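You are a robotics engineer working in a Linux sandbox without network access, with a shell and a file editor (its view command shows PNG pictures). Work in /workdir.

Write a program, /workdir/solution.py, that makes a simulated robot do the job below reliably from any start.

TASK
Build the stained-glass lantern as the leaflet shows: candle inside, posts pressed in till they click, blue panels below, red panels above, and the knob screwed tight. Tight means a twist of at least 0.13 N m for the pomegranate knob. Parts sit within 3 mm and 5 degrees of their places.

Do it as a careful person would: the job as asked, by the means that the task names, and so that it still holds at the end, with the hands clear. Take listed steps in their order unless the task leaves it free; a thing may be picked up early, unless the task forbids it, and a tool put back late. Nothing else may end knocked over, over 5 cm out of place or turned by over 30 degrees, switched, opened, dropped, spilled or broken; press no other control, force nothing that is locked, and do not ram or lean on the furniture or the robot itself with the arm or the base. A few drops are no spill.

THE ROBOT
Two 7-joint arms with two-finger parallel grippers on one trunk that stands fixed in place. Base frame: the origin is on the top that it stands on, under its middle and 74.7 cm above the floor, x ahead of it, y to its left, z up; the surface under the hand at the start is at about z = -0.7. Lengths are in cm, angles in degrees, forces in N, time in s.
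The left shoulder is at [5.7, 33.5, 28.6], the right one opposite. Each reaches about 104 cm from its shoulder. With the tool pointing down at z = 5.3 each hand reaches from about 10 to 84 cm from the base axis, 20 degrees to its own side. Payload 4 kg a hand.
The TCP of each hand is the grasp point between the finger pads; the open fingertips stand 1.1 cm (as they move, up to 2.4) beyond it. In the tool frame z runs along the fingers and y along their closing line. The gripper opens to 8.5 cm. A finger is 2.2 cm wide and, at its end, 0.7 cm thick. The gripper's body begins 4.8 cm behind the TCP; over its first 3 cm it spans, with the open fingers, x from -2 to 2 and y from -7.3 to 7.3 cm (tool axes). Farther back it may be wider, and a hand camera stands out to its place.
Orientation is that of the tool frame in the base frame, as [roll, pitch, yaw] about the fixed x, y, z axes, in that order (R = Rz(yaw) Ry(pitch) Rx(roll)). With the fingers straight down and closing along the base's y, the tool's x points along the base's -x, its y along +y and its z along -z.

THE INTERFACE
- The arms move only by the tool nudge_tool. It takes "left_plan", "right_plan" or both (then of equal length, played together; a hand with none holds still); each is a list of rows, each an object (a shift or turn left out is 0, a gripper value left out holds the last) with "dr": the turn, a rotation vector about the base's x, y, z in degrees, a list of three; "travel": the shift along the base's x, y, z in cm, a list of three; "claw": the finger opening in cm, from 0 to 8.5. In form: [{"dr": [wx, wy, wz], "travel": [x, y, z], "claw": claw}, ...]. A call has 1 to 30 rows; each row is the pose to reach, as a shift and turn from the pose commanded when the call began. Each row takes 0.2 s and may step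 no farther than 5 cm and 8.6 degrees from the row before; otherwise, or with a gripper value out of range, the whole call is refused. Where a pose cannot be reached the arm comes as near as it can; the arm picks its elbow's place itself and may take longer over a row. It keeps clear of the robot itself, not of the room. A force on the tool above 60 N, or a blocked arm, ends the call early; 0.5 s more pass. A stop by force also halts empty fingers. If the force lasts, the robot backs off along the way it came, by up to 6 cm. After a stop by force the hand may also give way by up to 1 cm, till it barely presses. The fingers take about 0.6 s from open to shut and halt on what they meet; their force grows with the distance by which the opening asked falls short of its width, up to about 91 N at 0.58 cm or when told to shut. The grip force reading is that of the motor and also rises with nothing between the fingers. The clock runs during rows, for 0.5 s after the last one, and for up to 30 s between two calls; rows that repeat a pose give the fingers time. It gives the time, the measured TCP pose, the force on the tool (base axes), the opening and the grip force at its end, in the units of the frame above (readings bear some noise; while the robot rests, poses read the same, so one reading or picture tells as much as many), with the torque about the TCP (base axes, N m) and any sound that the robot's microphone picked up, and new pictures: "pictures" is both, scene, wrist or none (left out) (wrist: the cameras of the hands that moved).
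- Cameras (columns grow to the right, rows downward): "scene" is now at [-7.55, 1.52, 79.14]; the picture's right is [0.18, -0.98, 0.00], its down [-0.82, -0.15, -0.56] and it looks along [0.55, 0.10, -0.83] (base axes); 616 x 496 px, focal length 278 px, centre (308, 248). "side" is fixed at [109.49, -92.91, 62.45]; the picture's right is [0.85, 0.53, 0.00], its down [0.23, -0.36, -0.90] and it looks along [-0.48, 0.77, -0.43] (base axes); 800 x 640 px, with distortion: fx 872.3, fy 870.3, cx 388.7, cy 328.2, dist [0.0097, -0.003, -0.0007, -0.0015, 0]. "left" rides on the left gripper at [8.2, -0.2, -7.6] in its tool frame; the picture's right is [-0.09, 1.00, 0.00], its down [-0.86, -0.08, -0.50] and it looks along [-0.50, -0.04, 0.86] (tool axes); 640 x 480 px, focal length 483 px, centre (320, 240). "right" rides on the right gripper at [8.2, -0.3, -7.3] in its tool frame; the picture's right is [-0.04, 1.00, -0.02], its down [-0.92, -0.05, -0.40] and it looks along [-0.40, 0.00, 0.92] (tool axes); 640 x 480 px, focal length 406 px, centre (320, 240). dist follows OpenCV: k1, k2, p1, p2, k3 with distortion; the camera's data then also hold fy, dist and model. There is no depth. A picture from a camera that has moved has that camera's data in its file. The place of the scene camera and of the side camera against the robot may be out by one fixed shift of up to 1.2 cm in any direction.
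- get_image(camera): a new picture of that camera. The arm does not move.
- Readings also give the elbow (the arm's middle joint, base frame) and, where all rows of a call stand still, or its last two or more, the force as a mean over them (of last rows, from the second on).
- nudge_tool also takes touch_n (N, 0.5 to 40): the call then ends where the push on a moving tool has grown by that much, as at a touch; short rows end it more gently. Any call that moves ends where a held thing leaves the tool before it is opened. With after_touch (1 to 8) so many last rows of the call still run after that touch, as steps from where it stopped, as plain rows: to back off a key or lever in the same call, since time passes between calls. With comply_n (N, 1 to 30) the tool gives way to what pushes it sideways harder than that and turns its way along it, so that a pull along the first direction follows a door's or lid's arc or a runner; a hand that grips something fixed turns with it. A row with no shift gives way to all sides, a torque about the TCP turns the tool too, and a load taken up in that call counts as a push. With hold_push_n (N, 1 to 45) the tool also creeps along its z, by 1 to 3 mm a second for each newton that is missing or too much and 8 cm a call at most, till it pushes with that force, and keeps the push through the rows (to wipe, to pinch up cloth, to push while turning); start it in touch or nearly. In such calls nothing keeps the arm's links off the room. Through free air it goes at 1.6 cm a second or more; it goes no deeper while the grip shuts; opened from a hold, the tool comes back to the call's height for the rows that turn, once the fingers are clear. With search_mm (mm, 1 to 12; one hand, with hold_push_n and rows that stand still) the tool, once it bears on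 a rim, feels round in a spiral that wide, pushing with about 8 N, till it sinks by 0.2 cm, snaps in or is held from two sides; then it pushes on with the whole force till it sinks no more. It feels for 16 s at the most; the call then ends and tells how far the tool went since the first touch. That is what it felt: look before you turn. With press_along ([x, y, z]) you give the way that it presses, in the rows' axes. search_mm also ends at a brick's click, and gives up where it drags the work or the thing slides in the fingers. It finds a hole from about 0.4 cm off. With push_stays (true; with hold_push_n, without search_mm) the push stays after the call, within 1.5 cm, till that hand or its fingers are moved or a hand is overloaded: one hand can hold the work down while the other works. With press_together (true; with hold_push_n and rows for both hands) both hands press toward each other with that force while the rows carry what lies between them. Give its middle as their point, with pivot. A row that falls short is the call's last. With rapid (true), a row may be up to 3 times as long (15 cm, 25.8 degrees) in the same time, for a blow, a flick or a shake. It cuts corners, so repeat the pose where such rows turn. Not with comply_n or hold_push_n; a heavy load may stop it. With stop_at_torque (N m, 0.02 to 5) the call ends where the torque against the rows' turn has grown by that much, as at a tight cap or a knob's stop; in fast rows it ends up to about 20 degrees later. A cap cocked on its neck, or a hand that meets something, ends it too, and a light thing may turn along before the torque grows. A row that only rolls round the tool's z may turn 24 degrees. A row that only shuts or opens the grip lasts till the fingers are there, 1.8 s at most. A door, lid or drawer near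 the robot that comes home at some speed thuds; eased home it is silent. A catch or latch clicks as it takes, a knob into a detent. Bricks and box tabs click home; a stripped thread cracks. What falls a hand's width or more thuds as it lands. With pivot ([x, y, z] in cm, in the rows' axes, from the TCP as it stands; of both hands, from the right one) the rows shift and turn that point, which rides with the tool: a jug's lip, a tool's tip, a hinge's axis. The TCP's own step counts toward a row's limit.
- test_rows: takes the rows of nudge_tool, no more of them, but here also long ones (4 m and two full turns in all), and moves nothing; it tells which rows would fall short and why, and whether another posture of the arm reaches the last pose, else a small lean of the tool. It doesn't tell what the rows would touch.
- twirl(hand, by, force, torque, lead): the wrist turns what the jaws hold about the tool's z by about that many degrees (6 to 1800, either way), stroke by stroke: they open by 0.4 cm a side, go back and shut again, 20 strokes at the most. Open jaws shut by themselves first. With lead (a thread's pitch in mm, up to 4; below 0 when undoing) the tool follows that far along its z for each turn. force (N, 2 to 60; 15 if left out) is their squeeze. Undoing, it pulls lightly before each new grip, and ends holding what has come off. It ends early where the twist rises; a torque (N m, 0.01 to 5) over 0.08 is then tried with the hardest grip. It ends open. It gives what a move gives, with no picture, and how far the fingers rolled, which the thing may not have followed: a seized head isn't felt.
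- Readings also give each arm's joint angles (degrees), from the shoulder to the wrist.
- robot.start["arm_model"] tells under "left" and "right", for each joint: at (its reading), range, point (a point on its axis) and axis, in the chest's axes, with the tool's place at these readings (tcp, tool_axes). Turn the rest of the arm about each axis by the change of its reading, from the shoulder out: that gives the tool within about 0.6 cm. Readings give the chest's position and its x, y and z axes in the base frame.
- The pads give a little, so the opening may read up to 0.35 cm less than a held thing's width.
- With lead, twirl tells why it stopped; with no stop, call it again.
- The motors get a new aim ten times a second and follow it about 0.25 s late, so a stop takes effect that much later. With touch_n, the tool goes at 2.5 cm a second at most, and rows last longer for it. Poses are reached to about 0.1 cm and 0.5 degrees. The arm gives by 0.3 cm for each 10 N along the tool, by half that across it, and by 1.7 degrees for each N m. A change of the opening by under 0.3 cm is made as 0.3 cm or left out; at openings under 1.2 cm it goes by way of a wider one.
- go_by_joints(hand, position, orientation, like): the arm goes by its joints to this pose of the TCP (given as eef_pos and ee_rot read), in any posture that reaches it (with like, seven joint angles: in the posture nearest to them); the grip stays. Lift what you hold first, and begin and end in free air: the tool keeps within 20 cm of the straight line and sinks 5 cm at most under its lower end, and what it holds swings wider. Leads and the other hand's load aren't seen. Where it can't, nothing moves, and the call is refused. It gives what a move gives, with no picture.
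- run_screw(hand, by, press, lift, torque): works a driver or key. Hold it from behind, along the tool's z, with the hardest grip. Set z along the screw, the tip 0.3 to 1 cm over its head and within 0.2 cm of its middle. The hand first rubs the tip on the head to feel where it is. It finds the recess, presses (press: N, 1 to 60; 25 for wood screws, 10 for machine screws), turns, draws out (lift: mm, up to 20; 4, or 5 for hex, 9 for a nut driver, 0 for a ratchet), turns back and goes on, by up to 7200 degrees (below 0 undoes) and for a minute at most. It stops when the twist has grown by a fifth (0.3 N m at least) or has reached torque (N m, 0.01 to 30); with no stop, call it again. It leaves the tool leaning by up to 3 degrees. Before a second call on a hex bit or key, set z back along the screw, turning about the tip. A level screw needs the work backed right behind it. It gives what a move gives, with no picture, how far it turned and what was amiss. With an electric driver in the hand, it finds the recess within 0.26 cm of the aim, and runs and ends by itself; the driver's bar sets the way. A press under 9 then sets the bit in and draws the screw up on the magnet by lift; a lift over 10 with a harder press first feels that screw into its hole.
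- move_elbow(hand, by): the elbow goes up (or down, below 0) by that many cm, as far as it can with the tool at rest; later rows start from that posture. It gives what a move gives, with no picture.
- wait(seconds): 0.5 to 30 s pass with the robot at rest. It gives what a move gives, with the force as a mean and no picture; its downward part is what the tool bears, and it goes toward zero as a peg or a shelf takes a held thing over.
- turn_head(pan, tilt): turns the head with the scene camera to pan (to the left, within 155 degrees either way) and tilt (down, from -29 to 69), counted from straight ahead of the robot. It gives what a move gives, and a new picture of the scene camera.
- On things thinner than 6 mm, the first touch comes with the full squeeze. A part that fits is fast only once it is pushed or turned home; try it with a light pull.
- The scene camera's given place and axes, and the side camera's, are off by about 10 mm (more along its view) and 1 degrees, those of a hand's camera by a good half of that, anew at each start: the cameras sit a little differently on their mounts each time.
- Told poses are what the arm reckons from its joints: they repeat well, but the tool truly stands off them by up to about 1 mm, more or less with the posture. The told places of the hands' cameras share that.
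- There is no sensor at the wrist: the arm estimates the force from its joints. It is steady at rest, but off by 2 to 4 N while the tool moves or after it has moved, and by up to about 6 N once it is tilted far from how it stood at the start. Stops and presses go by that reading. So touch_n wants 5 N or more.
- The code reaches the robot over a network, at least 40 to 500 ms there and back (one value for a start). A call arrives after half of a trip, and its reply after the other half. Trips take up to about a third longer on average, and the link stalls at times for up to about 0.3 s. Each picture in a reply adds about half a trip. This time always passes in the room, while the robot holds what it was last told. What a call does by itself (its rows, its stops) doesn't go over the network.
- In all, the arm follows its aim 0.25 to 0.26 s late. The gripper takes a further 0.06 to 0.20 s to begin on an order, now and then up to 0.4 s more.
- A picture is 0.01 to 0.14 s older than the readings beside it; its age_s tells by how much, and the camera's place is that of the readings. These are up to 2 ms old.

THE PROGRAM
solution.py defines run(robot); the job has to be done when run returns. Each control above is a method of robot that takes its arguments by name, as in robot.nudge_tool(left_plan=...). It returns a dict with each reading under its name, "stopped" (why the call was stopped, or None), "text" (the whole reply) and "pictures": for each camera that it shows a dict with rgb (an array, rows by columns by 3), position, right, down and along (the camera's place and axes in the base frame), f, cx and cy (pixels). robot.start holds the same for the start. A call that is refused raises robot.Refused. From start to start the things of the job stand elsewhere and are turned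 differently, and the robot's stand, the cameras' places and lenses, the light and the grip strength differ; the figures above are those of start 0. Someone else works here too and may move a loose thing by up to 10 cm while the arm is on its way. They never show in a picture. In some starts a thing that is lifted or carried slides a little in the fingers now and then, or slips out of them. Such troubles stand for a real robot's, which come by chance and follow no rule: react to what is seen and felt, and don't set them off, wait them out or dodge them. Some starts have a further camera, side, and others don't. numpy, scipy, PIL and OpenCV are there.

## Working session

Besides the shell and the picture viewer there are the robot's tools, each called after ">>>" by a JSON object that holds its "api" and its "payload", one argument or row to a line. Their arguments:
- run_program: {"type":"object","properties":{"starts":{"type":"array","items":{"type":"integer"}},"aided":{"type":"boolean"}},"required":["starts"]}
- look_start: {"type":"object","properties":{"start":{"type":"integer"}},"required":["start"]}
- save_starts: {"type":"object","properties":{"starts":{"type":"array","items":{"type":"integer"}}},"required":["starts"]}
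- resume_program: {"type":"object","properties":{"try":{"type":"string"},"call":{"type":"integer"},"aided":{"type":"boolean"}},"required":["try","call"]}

Start 0 reads:
time_s: 0.0
left_eef_pos: [48.85, 23.88, 29.16]
left_ee_rot: [180.0, 0.1, 180.0]
left_wrist_force: [0.0, 0.0, 0.0]
left_moment: [0.0, 0.0, 0.0]
left_grip_width: 8.53
left_gripper_force: 0.0
left_joint angles: [-28.5, 33.5, -68.2, 85.3, 31.1, 82.2, 139.4]
left_elbow: [25.51, 44.7, 63.99]
right_eef_pos: [43.29, -15.52, 31.87]
right_ee_rot: [180.0, 0.0, 179.9]
right_wrist_force: [0.0, 0.0, 0.0]
right_moment: [0.0, 0.0, 0.0]
right_grip_width: 8.53
right_gripper_force: 0.1
right_joint angles: [-3.4, 18.5, -39.2, 86.6, 11.8, 79.1, 143.3]
right_elbow: [18.88, -34.49, 68.59]
chest position: [-0.01, 0.01, 28.6]
chest axes: [[1.0, 0.0, 0.0], [0.0, 1.0, 0.0], [0.0, 0.0, 1.0]]
head pan, tilt: [10.2, 56.3]
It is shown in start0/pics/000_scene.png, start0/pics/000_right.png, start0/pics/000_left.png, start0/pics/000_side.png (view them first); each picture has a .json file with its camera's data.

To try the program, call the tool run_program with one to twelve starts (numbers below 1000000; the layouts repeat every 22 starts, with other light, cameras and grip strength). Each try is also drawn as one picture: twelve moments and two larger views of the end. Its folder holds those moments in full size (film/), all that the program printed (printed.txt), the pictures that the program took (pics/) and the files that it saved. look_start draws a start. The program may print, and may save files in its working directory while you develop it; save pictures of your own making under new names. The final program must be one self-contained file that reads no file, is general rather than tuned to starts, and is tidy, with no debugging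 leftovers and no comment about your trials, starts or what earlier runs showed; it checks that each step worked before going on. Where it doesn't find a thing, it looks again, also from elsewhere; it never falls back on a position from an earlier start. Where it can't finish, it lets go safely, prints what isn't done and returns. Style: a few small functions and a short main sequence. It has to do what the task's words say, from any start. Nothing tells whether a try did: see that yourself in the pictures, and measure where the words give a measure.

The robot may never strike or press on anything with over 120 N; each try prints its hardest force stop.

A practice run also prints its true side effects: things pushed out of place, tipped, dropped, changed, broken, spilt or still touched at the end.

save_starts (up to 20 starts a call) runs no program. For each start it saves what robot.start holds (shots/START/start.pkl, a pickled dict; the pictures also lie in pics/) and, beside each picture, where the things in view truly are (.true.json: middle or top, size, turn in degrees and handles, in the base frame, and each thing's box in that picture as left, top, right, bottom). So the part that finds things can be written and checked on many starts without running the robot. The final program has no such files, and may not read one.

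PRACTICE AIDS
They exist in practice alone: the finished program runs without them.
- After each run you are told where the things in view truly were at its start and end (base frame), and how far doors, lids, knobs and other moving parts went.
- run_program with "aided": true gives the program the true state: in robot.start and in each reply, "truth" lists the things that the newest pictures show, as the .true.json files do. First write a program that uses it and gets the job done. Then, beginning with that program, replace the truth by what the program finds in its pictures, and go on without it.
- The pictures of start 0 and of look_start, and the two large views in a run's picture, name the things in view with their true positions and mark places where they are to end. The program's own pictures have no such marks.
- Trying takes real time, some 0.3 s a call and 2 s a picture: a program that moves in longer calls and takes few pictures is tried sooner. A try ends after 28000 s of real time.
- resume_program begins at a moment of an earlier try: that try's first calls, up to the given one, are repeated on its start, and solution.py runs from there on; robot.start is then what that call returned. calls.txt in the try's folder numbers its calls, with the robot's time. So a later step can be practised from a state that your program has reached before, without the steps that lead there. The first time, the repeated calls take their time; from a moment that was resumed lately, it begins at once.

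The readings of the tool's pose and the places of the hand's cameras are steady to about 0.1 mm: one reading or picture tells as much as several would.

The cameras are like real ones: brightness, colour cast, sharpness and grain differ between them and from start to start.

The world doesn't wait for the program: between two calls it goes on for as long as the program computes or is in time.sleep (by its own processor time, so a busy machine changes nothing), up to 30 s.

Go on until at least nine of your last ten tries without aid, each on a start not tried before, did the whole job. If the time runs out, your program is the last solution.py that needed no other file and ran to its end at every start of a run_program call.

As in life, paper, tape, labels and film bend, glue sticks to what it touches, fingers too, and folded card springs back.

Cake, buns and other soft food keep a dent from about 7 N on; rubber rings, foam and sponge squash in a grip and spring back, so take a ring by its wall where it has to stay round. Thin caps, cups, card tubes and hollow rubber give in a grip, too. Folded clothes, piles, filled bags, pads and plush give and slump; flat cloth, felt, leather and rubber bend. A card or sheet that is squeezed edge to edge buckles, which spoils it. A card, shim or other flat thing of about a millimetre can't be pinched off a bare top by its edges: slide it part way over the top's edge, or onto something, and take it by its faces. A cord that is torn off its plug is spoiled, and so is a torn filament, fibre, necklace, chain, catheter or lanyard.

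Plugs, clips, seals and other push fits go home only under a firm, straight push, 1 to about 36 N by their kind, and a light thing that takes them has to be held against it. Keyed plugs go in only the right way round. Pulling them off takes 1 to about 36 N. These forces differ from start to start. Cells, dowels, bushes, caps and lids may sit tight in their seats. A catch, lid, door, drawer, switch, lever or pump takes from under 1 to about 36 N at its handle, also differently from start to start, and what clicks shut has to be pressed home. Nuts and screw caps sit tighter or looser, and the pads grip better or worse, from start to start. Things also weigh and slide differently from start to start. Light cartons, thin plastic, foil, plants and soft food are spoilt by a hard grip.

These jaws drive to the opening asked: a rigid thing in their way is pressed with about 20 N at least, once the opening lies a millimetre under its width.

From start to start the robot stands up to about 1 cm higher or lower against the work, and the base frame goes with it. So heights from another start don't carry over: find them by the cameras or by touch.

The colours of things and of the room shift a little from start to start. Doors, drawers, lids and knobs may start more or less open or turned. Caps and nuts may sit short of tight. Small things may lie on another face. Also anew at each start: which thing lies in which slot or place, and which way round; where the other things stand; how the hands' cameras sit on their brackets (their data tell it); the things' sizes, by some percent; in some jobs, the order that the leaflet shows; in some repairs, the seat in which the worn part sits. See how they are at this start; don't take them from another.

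```bash
cd /workdir; ls -laR . | head -60; cat start0/pics/*.json
```

```text
.:
total 16
drwxr-xr-x  4 agent agent 4096 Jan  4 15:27 .
drwxr-xr-x 22 root  root  4096 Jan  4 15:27 ..
drwxr-xr-x  2 agent agent 4096 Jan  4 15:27 pics
drwxr-xr-x  3 agent agent 4096 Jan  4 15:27 start0

./pics:
total 8
drwxr-xr-x 2 agent agent 4096 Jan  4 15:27 .
drwxr-xr-x 4 agent agent 4096 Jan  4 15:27 ..

./start0:
total 12
drwxr-xr-x 3 agent agent 4096 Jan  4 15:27 .
drwxr-xr-x 4 agent agent 4096 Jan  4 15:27 ..
drwxr-xr-x 2 agent agent 4096 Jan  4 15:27 pics

./start0/pics:
total 2096
drwxr-xr-x 2 agent agent   4096 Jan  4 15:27 .
drwxr-xr-x 3 agent agent   4096 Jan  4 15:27 ..
-rw-r--r-- 1 agent agent    196 Jan  1  1970 000_left.json
-rw-r--r-- 1 agent agent 413355 Jan  1  1970 000_left.png
-rw-r--r-- 1 agent agent    195 Jan  1  1970 000_right.json
-rw-r--r-- 1 agent agent 461497 Jan  1  1970 000_right.png
-rw-r--r-- 1 agent agent    194 Jan  1  1970 000_scene.json
-rw-r--r-- 1 agent agent 511505 Jan  1  1970 000_scene.png
-rw-r--r-- 1 agent agent    275 Jan  1  1970 000_side.json
-rw-r--r-- 1 agent agent 730127 Jan  1  1970 000_side.png
{"position": [40.63, 23.62, 36.68], "right": [0.0947, 0.9955, 0.0018], "down": [0.8599, -0.0827, 0.5038], "along": [0.5017, -0.0462, -0.8639], "f": 483.1, "cx": 320.0, "cy": 240.0, "age_s": 0.023}{"position": [35.12, -15.8, 39.15], "right": [0.0465, 0.9988, 0.015], "down": [0.9164, -0.0486, 0.3974], "along": [0.3976, -0.0047, -0.9176], "f": 405.7, "cx": 320.0, "cy": 240.0, "age_s": 0.047}{"position": [-7.55, 1.52, 79.14], "right": [0.1773, -0.9842, 0.0], "down": [-0.8184, -0.1475, -0.5554], "along": [0.5466, 0.0985, -0.8316], "f": 277.6, "cx": 308.0, "cy": 248.0, "age_s": 0.039}{"position": [109.49, -92.91, 62.45], "right": [0.8458, 0.5335, 0.0], "down":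 [0.2274, -0.3605, -0.9046], "along": [-0.4826, 0.7651, -0.4262], "f": 872.3, "cx": 388.7, "cy": 328.2, "fy": 870.3, "dist": [0.0097, -0.003, -0.0007, -0.0015, 0], "model": "radial", "age_s": 0.068}
```

View /workdir/start0/pics/000_scene.png

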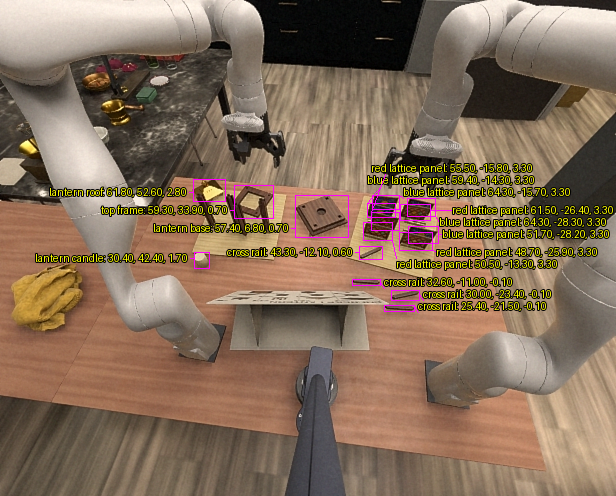

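View /workdir/start0/pics/000_right.png

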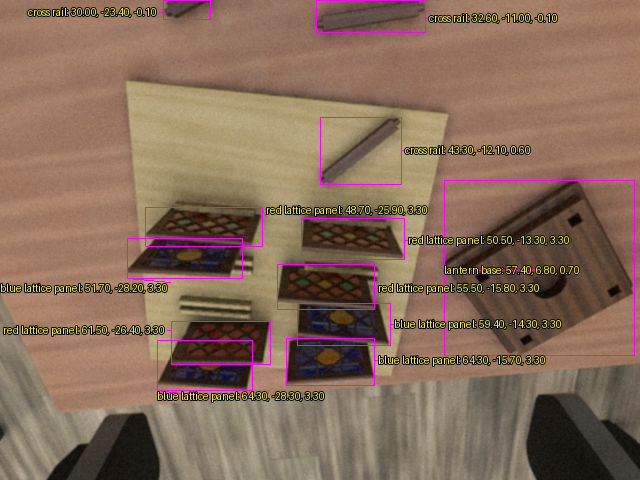

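View /workdir/start0/pics/000_left.png

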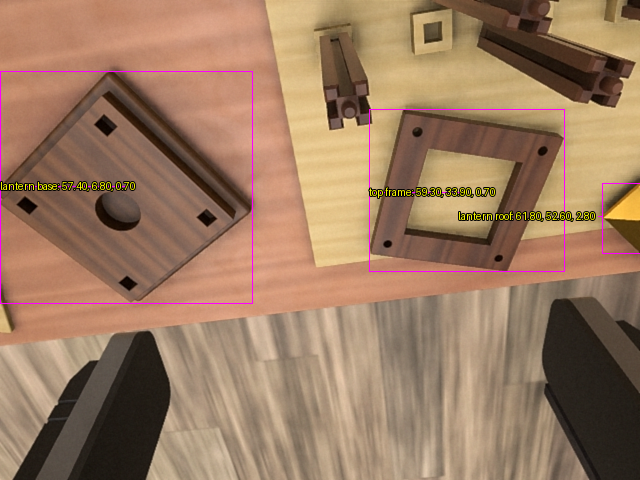

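View /workdir/start0/pics/000_side.png

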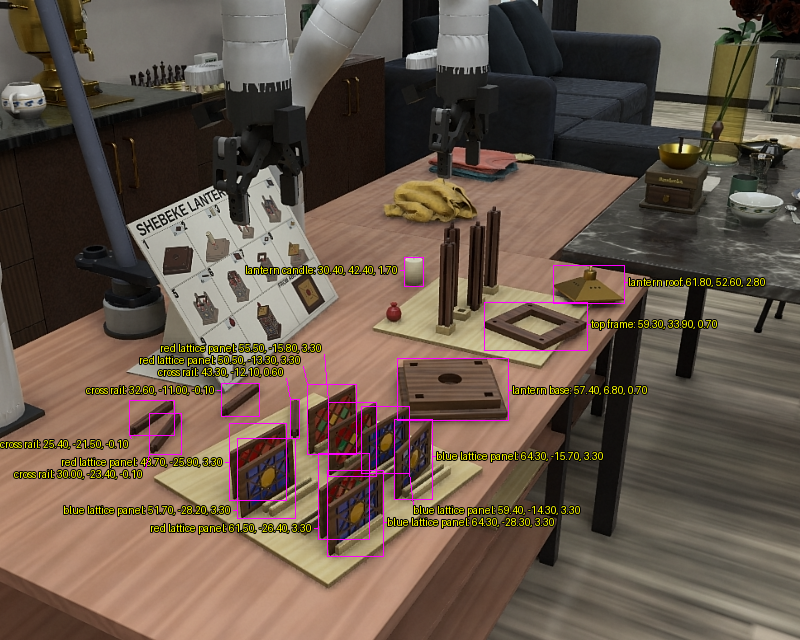

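>>> {"api": "save_starts", "payload": {
  "starts": [0,1,2,3,4,5,6,7,8,9,10,11]
}}

```text
shots/0: start.pkl, pics/000_scene.true.json, pics/000_right.true.json, pics/000_left.true.json, pics/000_side.true.json
shots/1: start.pkl, pics/000_scene.true.json, pics/000_right.true.json, pics/000_left.true.json, pics/000_side.true.json
shots/2: start.pkl, pics/000_scene.true.json, pics/000_right.true.json, pics/000_left.true.json, pics/000_side.true.json
shots/3: start.pkl, pics/000_scene.true.json, pics/000_right.true.json, pics/000_left.true.json, pics/000_side.true.json
shots/4: start.pkl, pics/000_scene.true.json, pics/000_right.true.json, pics/000_left.true.json, pics/000_side.true.json
shots/5: start.pkl, pics/000_scene.true.json, pics/000_right.true.json, pics/000_left.true.json, pics/000_side.true.json
shots/6: start.pkl, pics/000_scene.true.json, pics/000_right.true.json, pics/000_left.true.json, pics/000_side.true.json
shots/7: start.pkl, pics/000_scene.true.json, pics/000_right.true.json, pics/000_left.true.json, pics/000_side.true.json
shots/8: start.pkl, pics/000_scene.true.json, pics/000_right.true.json, pics/000_left.true.json, pics/000_side.true.json
shots/9: start.pkl, pics/000_scene.true.json, pics/000_right.true.json, pics/000_left.true.json, pics/000_side.true.json
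shots/10: start.pkl, pics/000_scene.true.json, pics/000_right.true.json, pics/000_left.true.json, pics/000_side.true.json
shots/11: start.pkl, pics/000_scene.true.json, pics/000_right.true.json, pics/000_left.true.json, pics/000_side.true.json
```

```bash
cd /workdir; nproc; free -g; python3 -c "import cv2,scipy,numpy,sys;print(cv2.__version__,scipy.__version__,numpy.__version__,sys.version)"; pip list 2>/dev/null | head -50
```

```text
2
               total        used        free      shared  buff/cache   available
Mem:               3           0           3           0           0           3
Swap:              0           0           0
4.12.0 1.16.1 2.3.5 3.13.15 (main, Aug  5 2026, 12:25:43) [GCC 15.3.0]
```

```bash
cd /workdir; ls shots/*/pics | head -40; cat shots/0/pics/000_side.true.json; echo; cat shots/0/pics/000_left.true.json; python3 -c "
import pickle
s=pickle.load(open('shots/0/start.pkl','rb'))
for k,v in s.items():
    if k!='pictures': print(k,':',v)
print({k:list(v) for k,v in s['pictures'].items()})
"
```

```text
shots/0/pics:
000_left.json
000_left.png
000_left.true.json
000_right.json
000_right.png
000_right.true.json
000_scene.json
000_scene.png
000_scene.true.json
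000_side.json
000_side.png
000_side.true.json

shots/1/pics:
000_left.json
000_left.png
000_left.true.json
000_right.json
000_right.png
000_right.true.json
000_scene.json
000_scene.png
000_scene.true.json
000_side.json
000_side.png
000_side.true.json

shots/10/pics:
000_left.json
000_left.png
000_left.true.json
000_right.json
000_right.png
000_right.true.json
000_scene.json
000_scene.png
000_scene.true.json
000_side.json
000_side.png
{"time_s": 0.0, "things": [{"name": "lantern base", "centre": [57.4, 6.8, 0.7], "size": [14.7, 14.7, 2.8], "yaw": 35.0, "tilt": 0, "foot_top_z": [-0.7, 2.1], "box": [397, 358, 508, 420]}, {"name": "lantern candle", "centre": [30.4, 42.4, 1.7], "size": [3.4, 3.4, 4.9], "yaw": -156.0, "tilt": 0, "foot_top_z": [-0.7, 4.2], "box": [404, 257, 423, 286]}, {"name": "blue lattice panel", "centre": [64.3, -15.7, 3.3], "size": [8.7, 0.5, 6.6], "yaw": -88.0, "tilt": 0, "foot_top_z": [0.0, 6.6], "box": [394, 419, 432, 499]}, {"name": "red lattice panel", "centre": [48.7, -25.9, 3.3], "size": [8.7, 0.5, 6.6], "yaw": 82.0, "tilt": 0, "foot_top_z": [0.0, 6.6], "box": [229, 423, 286, 500]}, {"name": "cross rail", "centre": [43.3, -12.1, 0.6], "size": [8.7, 1.1, 1.1], "yaw": -54.0, "tilt": 0, "foot_top_z": [0.0, 1.2], "box": [290, 399, 299, 438]}, {"name": "blue lattice panel", "centre": [59.4, -14.3, 3.3], "size": [8.7, 0.5, 6.6], "yaw": -100.0, "tilt": 0, "foot_top_z": [0.0, 6.6], "box": [361, 406, 409, 473]}, {"name": "red lattice panel", "centre": [61.5, -26.4, 3.3], "size": [8.7, 0.5, 6.6], "yaw": -94.0, "tilt": 0, "foot_top_z": [0.0, 6.6], "box": [318, 453, 369, 539]}, {"name": "cross rail", "centre": [25.4, -21.5, -0.1], "size": [8.7, 1.1, 1.1], "yaw": 96.0, "tilt": 0, "foot_top_z": [-0.7, 0.4], "box": [129, 400, 174, 435]}, {"name": "blue lattice panel",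 "centre": [64.3, -28.3, 3.3], "size": [8.7, 0.5, 6.6], "yaw": 82.0, "tilt": 0, "foot_top_z": [0.0, 6.6], "box": [327, 470, 383, 556]}, {"name": "red lattice panel", "centre": [50.5, -13.3, 3.3], "size": [8.7, 0.5, 6.6], "yaw": -98.0, "tilt": 0, "foot_top_z": [0.0, 6.6], "box": [307, 384, 356, 454]}, {"name": "cross rail", "centre": [32.6, -11.0, -0.1], "size": [8.7, 1.1, 1.1], "yaw": 95.0, "tilt": 0, "foot_top_z": [-0.7, 0.4], "box": [221, 383, 259, 416]}, {"name": "blue lattice panel", "centre": [51.7, -28.2, 3.3], "size": [8.7, 0.5, 6.6], "yaw": -96.0, "tilt": 0, "foot_top_z": [0.0, 6.6], "box": [237, 438, 295, 518]}, {"name": "red lattice panel", "centre": [55.5, -15.8, 3.3], "size": [8.7, 0.5, 6.6], "yaw": -98.0, "tilt": 0, "foot_top_z": [0.0, 6.6], "box": [328, 402, 376, 476]}, {"name": "cross rail", "centre": [30.0, -23.4, -0.1], "size": [8.7, 1.1, 1.1], "yaw": 112.0, "tilt": 0, "foot_top_z": [-0.7, 0.4], "box": [149, 413, 181, 454]}, {"name": "top frame", "centre": [59.3, 33.9, 0.7], "size": [12.2, 12.2, 1.2], "yaw": -14.0, "tilt": 0, "foot_top_z": [0.0, 1.3], "box": [484, 302, 587, 350]}, {"name": "lantern roof", "centre": [61.8, 52.6, 2.8], "size": [9.6, 9.6, 6.1], "yaw": 136.0, "tilt": 6, "foot_top_z": [-0.9, 6.6], "box": [553, 265, 624, 303]}]}
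{"time_s": 0.0, "things": [{"name": "lantern base", "centre": [57.4, 6.8, 0.7], "size": [14.7, 14.7, 2.8], "yaw": 35.0, "tilt": 0, "foot_top_z": [-0.7, 2.1], "box": [0, 71, 252, 303]}, {"name": "lantern candle", "centre": [30.4, 42.4, 1.7], "size": [3.4, 3.4, 4.9], "yaw": -156.0, "tilt": 0, "foot_top_z": [-0.7, 4.2]}, {"name": "blue lattice panel", "centre": [64.3, -15.7, 3.3], "size": [8.7, 0.5, 6.6], "yaw": -88.0, "tilt": 0, "foot_top_z": [0.0, 6.6]}, {"name": "red lattice panel", "centre": [48.7, -25.9, 3.3], "size": [8.7, 0.5, 6.6], "yaw": 82.0, "tilt": 0, "foot_top_z": [0.0, 6.6]}, {"name": "cross rail", "centre": [43.3, -12.1, 0.6], "size": [8.7, 1.1, 1.1], "yaw": -54.0, "tilt": 0, "foot_top_z": [0.0, 1.2]}, {"name": "blue lattice panel", "centre": [59.4, -14.3, 3.3], "size": [8.7, 0.5, 6.6], "yaw": -100.0, "tilt": 0, "foot_top_z": [0.0, 6.6]}, {"name": "red lattice panel", "centre": [61.5, -26.4, 3.3], "size": [8.7, 0.5, 6.6], "yaw": -94.0, "tilt": 0, "foot_top_z": [0.0, 6.6]}, {"name": "cross rail", "centre": [25.4, -21.5, -0.1], "size": [8.7, 1.1, 1.1], "yaw": 96.0, "tilt": 0, "foot_top_z": [-0.7, 0.4]}, {"name": "blue lattice panel", "centre": [64.3, -28.3, 3.3], "size": [8.7, 0.5, 6.6], "yaw": 82.0, "tilt": 0, "foot_top_z": [0.0, 6.6]}, {"name": "red lattice panel", "centre": [50.5, -13.3, 3.3], "size": [8.7, 0.5, 6.6], "yaw": -98.0, "tilt": 0, "foot_top_z": [0.0, 6.6]}, {"name": "cross rail", "centre": [32.6, -11.0, -0.1], "size": [8.7, 1.1, 1.1], "yaw": 95.0, "tilt": 0, "foot_top_z": [-0.7, 0.4]}, {"name": "blue lattice panel", "centre": [51.7, -28.2, 3.3], "size": [8.7, 0.5, 6.6], "yaw": -96.0, "tilt": 0, "foot_top_z": [0.0, 6.6]}, {"name": "red lattice panel", "centre": [55.5, -15.8, 3.3], "size": [8.7, 0.5, 6.6], "yaw": -98.0, "tilt": 0, "foot_top_z": [0.0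, 6.6]}, {"name": "cross rail", "centre": [30.0, -23.4, -0.1], "size": [8.7, 1.1, 1.1], "yaw": 112.0, "tilt": 0, "foot_top_z": [-0.7, 0.4]}, {"name": "top frame", "centre": [59.3, 33.9, 0.7], "size": [12.2, 12.2, 1.2], "yaw": -14.0, "tilt": 0, "foot_top_z": [0.0, 1.3], "box": [369, 109, 564, 271]}, {"name": "lantern roof", "centre": [61.8, 52.6, 2.8], "size": [9.6, 9.6, 6.1], "yaw": 136.0, "tilt": 6, "foot_top_z": [-0.9, 6.6], "box": [602, 183, 640, 253]}]}stopped : None
text : time_s: 0.0
left_eef_pos: [48.85, 23.88, 29.16]
left_ee_rot: [180.0, 0.1, 180.0]
left_wrist_force: [0.0, 0.0, 0.0]
left_moment: [0.0, 0.0, 0.0]
left_grip_width: 8.53
left_gripper_force: 0.0
left_joint angles: [-28.5, 33.5, -68.2, 85.3, 31.1, 82.2, 139.4]
left_elbow: [25.51, 44.7, 63.99]
right_eef_pos: [43.29, -15.52, 31.87]
right_ee_rot: [180.0, 0.0, 179.9]
right_wrist_force: [0.0, 0.0, 0.0]
right_moment: [0.0, 0.0, 0.0]
right_grip_width: 8.53
right_gripper_force: 0.1
right_joint angles: [-3.4, 18.5, -39.2, 86.6, 11.8, 79.1, 143.3]
right_elbow: [18.88, -34.49, 68.59]
chest position: [-0.01, 0.01, 28.6]
chest axes: [[1.0, 0.0, 0.0], [0.0, 1.0, 0.0], [0.0, 0.0, 1.0]]
head pan, tilt: [10.2, 56.3]
time_s : 0.0
left_eef_pos : [48.85, 23.88, 29.16]
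left_ee_rot : [180.0, 0.1, 180.0]
left_wrist_force : [0.0, 0.0, 0.0]
left_moment : [0.0, 0.0, 0.0]
left_grip_width : 8.53
left_gripper_force : 0.0
left_joint angles : [-28.5, 33.5, -68.2, 85.3, 31.1, 82.2, 139.4]
left_elbow : [25.51, 44.7, 63.99]
right_eef_pos : [43.29, -15.52, 31.87]
right_ee_rot : [180.0, 0.0, 179.9]
right_wrist_force : [0.0, 0.0, 0.0]
right_moment : [0.0, 0.0, 0.0]
right_grip_width : 8.53
right_gripper_force : 0.1
right_joint angles : [-3.4, 18.5, -39.2, 86.6, 11.8, 79.1, 143.3]
right_elbow : [18.88, -34.49, 68.59]
chest position : [-0.01, 0.01, 28.6]
chest axes : [[1.0, 0.0, 0.0], [0.0, 1.0, 0.0], [0.0, 0.0, 1.0]]
head pan, tilt : [10.2, 56.3]
arm_model : {'left': {'at': [-28.49, 33.46, -68.25, 85.28, 31.13, 82.17, 139.36], 'range': [[-175.0, 175.0], [-126.0, 126.0], [-175.0, 175.0], [2.0, 145.0], [-175.0, 175.0], [-117.0, 117.0], [-175.0, 175.0]], 'point': [[6.0, 33.0, -12.83], [5.74, 33.47, 0.0], [15.63, 39.57, 17.56], [25.51, 44.65, 35.43], [40.86, 30.77, 32.95], [48.82, 23.92, 31.52], [48.83, 23.9, 14.77]], 'axis': [[0.0, 0.0, -1.0], [-0.477, 0.8789, 0.0], [0.4846, 0.263, 0.8343], [0.5043, 0.6953, -0.5121], [0.7523, -0.6449, -0.1349], [0.6509, 0.7592, 0.0002], [0.0011, -0.0007, -1.0]], 'slides': [False, False, False, False, False, False, False], 'tcp': [48.84, 23.89, 0.57], 'tool_axes': [[-1.0, -0.0005, -0.0011], [-0.0005, 1.0, -0.0007], [0.0011, -0.0007, -1.0]]}, 'right': {'at': [-3.44, 18.45, -39.23, 86.63, 11.76, 79.11, 143.34], 'range': [[-175.0, 175.0], [-126.0, 126.0], [-175.0, 175.0], [2.0, 145.0], [-175.0, 175.0], [-117.0, 117.0], [-175.0, 175.0]], 'point': [[6.0, -33.0, -12.83], [5.97, -33.54, 0.0], [12.58, -34.57, 19.96], [18.87, -34.46, 40.04], [34.96, -21.74, 36.23], [43.3, -15.53, 34.23], [43.29, -15.52, 17.48]], 'axis': [[0.0, 0.0,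 1.0], [0.06, 0.9982, 0.0], [-0.3159, 0.019, -0.9486], [-0.5524, 0.8092, 0.2002], [-0.7886, -0.5851, 0.189], [-0.5959, 0.8031, 0.0], [0.0, 0.0, 1.0]], 'slides': [False, False, False, False, False, False, False], 'tcp': [43.29, -15.52, 3.28], 'tool_axes': [[-1.0, 0.0014, 0.0], [0.0014, 1.0, 0.0], [0.0, 0.0, -1.0]]}}
{'scene': ['position', 'right', 'down', 'along', 'f', 'cx', 'cy', 'age_s', 'rgb'], 'right': ['position', 'right', 'down', 'along', 'f', 'cx', 'cy', 'age_s', 'rgb'], 'left': ['position', 'right', 'down', 'along', 'f', 'cx', 'cy', 'age_s', 'rgb'], 'side': ['position', 'right', 'down', 'along', 'f', 'cx', 'cy', 'fy', 'dist', 'model', 'age_s', 'rgb']}
```

>>> {"api": "save_starts", "payload": {
  "starts": [12,13,14,15,16,17,18,19,20,21,22,23]
}}

```text
shots/12: start.pkl, pics/000_scene.true.json, pics/000_right.true.json, pics/000_left.true.json, pics/000_side.true.json
shots/13: start.pkl, pics/000_scene.true.json, pics/000_right.true.json, pics/000_left.true.json, pics/000_side.true.json
shots/14: start.pkl, pics/000_scene.true.json, pics/000_right.true.json, pics/000_left.true.json, pics/000_side.true.json
shots/15: start.pkl, pics/000_scene.true.json, pics/000_right.true.json, pics/000_left.true.json, pics/000_side.true.json
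shots/16: start.pkl, pics/000_scene.true.json, pics/000_right.true.json, pics/000_left.true.json, pics/000_side.true.json
shots/17: start.pkl, pics/000_scene.true.json, pics/000_right.true.json, pics/000_left.true.json, pics/000_side.true.json
shots/18: start.pkl, pics/000_scene.true.json, pics/000_right.true.json, pics/000_left.true.json, pics/000_side.true.json
shots/19: start.pkl, pics/000_scene.true.json, pics/000_right.true.json, pics/000_left.true.json, pics/000_side.true.json
shots/20: start.pkl, pics/000_scene.true.json, pics/000_right.true.json, pics/000_left.true.json, pics/000_side.true.json
shots/21: start.pkl, pics/000_scene.true.json, pics/000_right.true.json, pics/000_left.true.json, pics/000_side.true.json
shots/22: start.pkl, pics/000_scene.true.json, pics/000_right.true.json, pics/000_left.true.json, pics/000_side.true.json
shots/23: start.pkl, pics/000_scene.true.json, pics/000_right.true.json, pics/000_left.true.json, pics/000_side.true.json
```

```bash
cd /workdir; mkdir -p tmp; cat > tools_montage.py <<'E'
import cv2,numpy as np,sys
def montage(ims,cols,w=None):
    if w: ims=[cv2.resize(i,(w,int(i.shape[0]*w/i.shape[1])),interpolation=cv2.INTER_AREA) for i in ims]
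    H=max(i.shape[0] for i in ims);W=max(i.shape[1] for i in ims)
    rows=(len(ims)+cols-1)//cols
    o=np.zeros((rows*H,cols*W,3),np.uint8)
    for k,i in enumerate(ims): o[k//cols*H:k//cols*H+i.shape[0],k%cols*W:k%cols*W+i.shape[1]]=i
    return o
if __name__=='__main__':
    cv2.imwrite(sys.argv[1],montage([cv2.imread(f) for f in sys.argv[4:]],int(sys.argv[2]),int(sys.argv[3]) or None))
E
python3 -c "
import pickle,json,cv2,glob
from tools_montage import *
sc=[];sd=[]
for n in range(24):
    s=pickle.load(open(f'shots/{n}/start.pkl','rb'))
    print(n,s['left_eef_pos'],s['right_eef_pos'],s['head pan, tilt'],{k:(round(v['f']),v['rgb'].shape[:2]) for k,v in s['pictures'].items()})
    t=json.load(open(f'shots/{n}/pics/000_scene.true.json'))['things']
    for x in t:
        if 'panel' not in x['name'] : print('    ',x['name'],x['centre'],x['size'],x['yaw'],x['tilt'],x['foot_top_z'],[ (k,v) for k,v in x.items() if k not in ('name','centre','size','yaw','tilt','foot_top_z','box')])
    im=s['pictures']['scene']['rgb'][:,:,::-1].copy();cv2.putText(im,str(n),(10,30),0,1,(0,255,255),2);sc.append(im)
    if 'side' in s['pictures']:
        im=s['pictures']['side']['rgb'][:,:,::-1].copy();cv2.putText(im,str(n),(10,30),0,1,(0,255,255),2);sd.append(im)
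for k in range(4):
    cv2.imwrite(f'tmp/sc{k}.png',montage(sc[k*6:k*6+6],3))
    cv2.imwrite(f'tmp/sd{k}.png',montage(sd[k*6:k*6+6],3,660))
" > tmp/list.txt; head -80 tmp/list.txt
```

```text
0 [48.85, 23.88, 29.16] [43.29, -15.52, 31.87] [10.2, 56.3] {'scene': (278, (496, 616)), 'right': (406, (480, 640)), 'left': (483, (480, 640)), 'side': (872, (640, 800))}
     lantern base [57.4, 6.8, 0.7] [14.7, 14.7, 2.8] 35.0 0 [-0.7, 2.1] []
     lantern candle [30.4, 42.4, 1.7] [3.4, 3.4, 4.9] -156.0 0 [-0.7, 4.2] []
     cross rail [43.3, -12.1, 0.6] [8.7, 1.1, 1.1] -54.0 0 [0.0, 1.2] []
     cross rail [25.4, -21.5, -0.1] [8.7, 1.1, 1.1] 96.0 0 [-0.7, 0.4] []
     cross rail [32.6, -11.0, -0.1] [8.7, 1.1, 1.1] 95.0 0 [-0.7, 0.4] []
     cross rail [30.0, -23.4, -0.1] [8.7, 1.1, 1.1] 112.0 0 [-0.7, 0.4] []
     top frame [59.3, 33.9, 0.7] [12.2, 12.2, 1.2] -14.0 0 [0.0, 1.3] []
     lantern roof [61.8, 52.6, 2.8] [9.6, 9.6, 6.1] 136.0 6 [-0.9, 6.6] []
1 [46.01, 0.64, 35.92] [49.5, -47.35, 33.17] [-22.5, 58.9] {'scene': (253, (496, 616)), 'right': (412, (480, 640)), 'left': (454, (480, 640)), 'side': (864, (640, 800))}
     lantern base [49.7, -15.7, 0.9] [15.2, 15.2, 2.9] -64.0 0 [-0.5, 2.4] []
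     lantern candle [46.0, 4.5, 2.8] [3.5, 3.5, 5.1] 28.0 0 [0.3, 5.3] []
     cross rail [34.4, -58.5, 0.1] [9.0, 1.2, 1.2] 97.0 90 [-0.5, 0.6] []
     cross rail [51.8, -25.9, 0.1] [9.0, 1.2, 1.2] -175.0 90 [-0.5, 0.6] []
     cross rail [40.6, -53.6, 0.8] [9.0, 1.2, 1.2] -30.0 0 [0.3, 1.4] []
     cross rail [43.9, -34.7, 0.8] [9.0, 1.2, 1.2] -130.0 0 [0.3, 1.4] []
     top frame [63.1, 8.0, 0.9] [12.7, 12.7, 1.3] -96.0 0 [0.3, 1.5] []
     lantern roof [66.2, 19.9, 3.4] [9.9, 9.9, 6.3] 93.0 0 [0.3, 6.6] []
2 [49.59, 22.21, 30.35] [47.88, -25.69, 33.5] [-5.0, 61.9] {'scene': (236, (496, 616)), 'right': (436, (480, 640)), 'left': (392, (480, 640)), 'side': (749, (640, 800))}
     lantern base [53.4, 2.0, 1.4] [14.7, 14.7, 2.8] -73.0 0 [0.0, 2.8] []
     lantern candle [35.1, 21.0, 3.2] [3.4, 3.4, 4.9] 172.0 0 [0.7, 5.6] []
     cross rail [40.3, -38.3, 1.3] [8.7, 1.1, 1.1] 104.0 0 [0.7, 1.8] []
     cross rail [40.2, -33.2, 1.3] [8.7, 1.1, 1.1] 118.0 0 [0.7, 1.8] []
     cross rail [34.6, -21.5, 0.9] [8.7, 1.1, 1.1] 48.0 9 [-0.1, 2.0] []
     cross rail [22.8, -32.4, 0.5] [8.7, 1.1, 1.1] 175.0 0 [0.0, 1.1] []
     top frame [56.0, 24.6, 1.3] [12.3, 12.3, 1.2] -164.0 0 [0.7, 1.9] []
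     lantern roof [55.9, 39.7, 3.8] [9.6, 9.6, 6.1] 79.0 0 [0.7, 6.9] []
3 [36.87, 7.67, 32.62] [47.28, -26.81, 33.14] [-5.4, 55.5] {'scene': (266, (496, 616)), 'right': (461, (480, 640)), 'left': (424, (480, 640)), 'side': (857, (640, 800))}
     lantern base [47.7, -7.0, 1.4] [15.3, 15.3, 2.9] 89.0 0 [0.0, 2.9] []
     lantern candle [29.0, 29.7, 2.5] [3.5, 3.5, 5.1] 176.0 0 [0.0, 5.1] []
     cross rail [38.7, -27.4, 1.3] [9.1, 1.2, 1.2] -138.0 0 [0.7, 1.9] []
     cross rail [31.9, -31.0, 1.2] [9.1, 1.2, 1.2] 147.0 10 [-0.1, 2.6] []
     cross rail [30.0, -42.3, 0.6] [9.1, 1.2, 1.2] 71.0 0 [0.0, 1.1] []
     cross rail [37.9, -44.4, 1.3] [9.1, 1.2, 1.2] 146.0 0 [0.7, 1.9] []
     top frame [59.6, 16.7, 1.4] [12.8, 12.8, 1.3] -81.0 0 [0.7, 2.0] []
     lantern roof [61.1, 33.8, 3.9] [10.0, 10.0, 6.4] 136.0 0 [0.7, 7.1] []
4 [54.19, 3.98, 33.21] [49.67, -52.22, 31.9] [-14.3, 55.9] {'scene': (283, (496, 616)), 'right': (416, (480, 640)), 'left': (428, (480, 640)), 'side': (711, (640, 800))}
     lantern base [53.7, -14.6, 0.8] [14.5, 14.5, 2.8] 47.0 0 [-0.6, 2.2] []
     lantern candle [40.7, 18.6, 2.5] [3.3, 3.3, 4.8] 139.0 0 [0.1, 5.0] []
     cross rail [18.9, -38.1, -0.1] [8.6, 1.1, 1.1] -142.0 0 [-0.6, 0.5] []
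     cross rail [19.2, -51.7, -0.1] [8.6, 1.1, 1.1] -73.0 0 [-0.6, 0.5] []
     cross rail [38.8, -32.5, 0.7] [8.6, 1.1, 1.1] 92.0 0 [0.1, 1.2] []
     cross rail [35.0, -55.5, -0.1] [8.6, 1.1, 1.1] -14.0 0 [-0.6, 0.5] []
     top frame [59.9, 10.1, 0.7] [12.0, 12.0, 1.2] 77.0 0 [0.1, 1.3] []
     lantern roof [58.8, 27.1, 3.1] [9.5, 9.5, 6.0] 50.0 0 [0.1, 6.2] []
5 [45.48, 6.81, 36.52] [53.1, -34.76, 26.26] [-6.9, 55.9] {'scene': (291, (496, 616)), 'right': (475, (480, 640)), 'left': (395, (480, 640)), 'side': (782, (640, 800))}
     lantern base [56.1, -8.0, 1.4] [15.5, 15.5, 3.0] 176.0 0 [-0.1, 2.9] []
     lantern candle [36.7, 39.2, 3.3] [3.6, 3.6, 5.2] 138.0 0 [0.7, 5.9] []
     cross rail [23.2, -35.5, 0.5] [9.2, 1.2, 1.2] 117.0 0 [-0.1, 1.1] []
     cross rail [34.6, -38.0, 1.3] [9.2, 1.2, 1.2] 103.0 0 [0.7, 1.9] []
     cross rail [24.9, -47.0, 0.5] [9.2, 1.2, 1.2] -82.0 0 [-0.1, 1.1] []
     cross rail [37.5, -28.5, 1.3] [9.2, 1.2, 1.2] -104.0 0 [0.7, 1.9] []
     top frame [56.5, 13.3, 1.4] [13.0, 13.0, 1.3] 120.0 0 [0.7, 2.0] []
     lantern roof [62.7, 36.7, 3.9] [10.2, 10.2, 6.5] 38.0 0 [0.7, 7.2] []
6 [53.79, 7.93, 33.64] [53.33, -43.69, 30.8] [-6.4, 56.2] {'scene': (279, (496, 616)), 'right': (394, (480, 640)), 'left': (475, (480, 640)), 'side': (864, (640, 800))}
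     lantern base [56.9, -11.1, 0.6] [14.7, 14.7, 2.8] -100.0 0 [-0.8, 2.0] []
     lantern candle [47.6, 32.2, 2.4] [3.4, 3.4, 4.9] 30.0 0 [0.0, 4.9] []
     cross rail [38.9, -32.9, -0.2] [8.7, 1.1, 1.1] 97.0 0 [-0.8, 0.3] []
     cross rail [46.9, -31.2, 0.5] [8.7, 1.1, 1.1] 79.0 0 [0.0, 1.1] []
     cross rail [43.3, -53.4, -0.2] [8.7, 1.1, 1.1] 23.0 0 [-0.8, 0.3] []
     cross rail [42.7, -39.7, 0.5] [8.7, 1.1, 1.1] -98.0 0 [0.0, 1.1] []
     top frame [60.5, 13.0, 0.6] [12.3, 12.3, 1.2] -113.0 0 [0.0, 1.2] []
     lantern roof [69.2, 26.8, 3.0] [9.6, 9.6, 6.1] -147.0 0 [0.0, 6.1] []
7 [51.4, 28.9, 30.05] [41.2, -20.46, 35.39] [3.1, 46.2] {'scene': (286, (496, 616)), 'right': (437, (480, 640)), 'left': (432, (480, 640)), 'side': (867, (640, 800))}
     lantern base [45.4, 3.5, 0.9] [14.5, 14.5, 2.8] 64.0 0 [-0.5, 2.3] []
     lantern candle [34.5, 45.7, 2.7] [3.3, 3.3, 4.8] 33.0 0 [0.2, 5.1] []
     cross rail [34.1, -15.1, 0.1] [8.6, 1.1, 1.1] -102.0 0 [-0.5, 0.6] []
     cross rail [34.2, -31.4, 0.1] [8.6, 1.1, 1.1] 69.0 0 [-0.5, 0.6] []
     cross rail [41.1, -15.5, 0.8] [8.6, 1.1, 1.1] -77.0 0 [0.2, 1.4] []
     cross rail [42.2, -27.7, 0.8] [8.6, 1.1, 1.1] -89.0 0 [0.2, 1.4] []
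     top frame [58.7, 29.3, 0.8] [12.1, 12.1, 1.2] -19.0 0 [0.2, 1.4] []
     lantern roof [58.9, 46.2, 3.3] [9.5, 9.5, 6.0] -80.0 0 [0.2, 6.3] []
8 [47.75, 25.91, 32.06] [49.9, -33.49, 24.46] [4.5, 61.7] {'scene': (278, (496, 616)), 'right': (448, (480, 640)), 'left': (427, (480, 640)), 'side': (864, (640, 800))}
     lantern base [53.7, 5.6, 0.7] [15.1, 15.1, 2.9] -96.0 0 [-0.7, 2.2] []
     lantern candle [30.5, 24.9, 1.8] [3.5, 3.5, 5.0] 151.0 0 [-0.7, 4.3] []
     cross rail [16.9, -20.8, -0.1] [8.9, 1.2, 1.2] 55.0 0 [-0.7, 0.4] []
     cross rail [41.5, -32.6, 0.6] [8.9, 1.2, 1.2] -174.0 0 [0.0, 1.2] []
     cross rail [16.8, -30.1, -0.1] [8.9, 1.2, 1.2] 13.0 0 [-0.7, 0.4] []
     cross rail [36.2, -10.0, 0.6] [8.9, 1.2, 1.2] 52.0 0 [0.0, 1.2] []
     top frame [57.0, 29.6, 0.7] [12.6, 12.6, 1.3] 37.0 0 [0.0, 1.3] []
```

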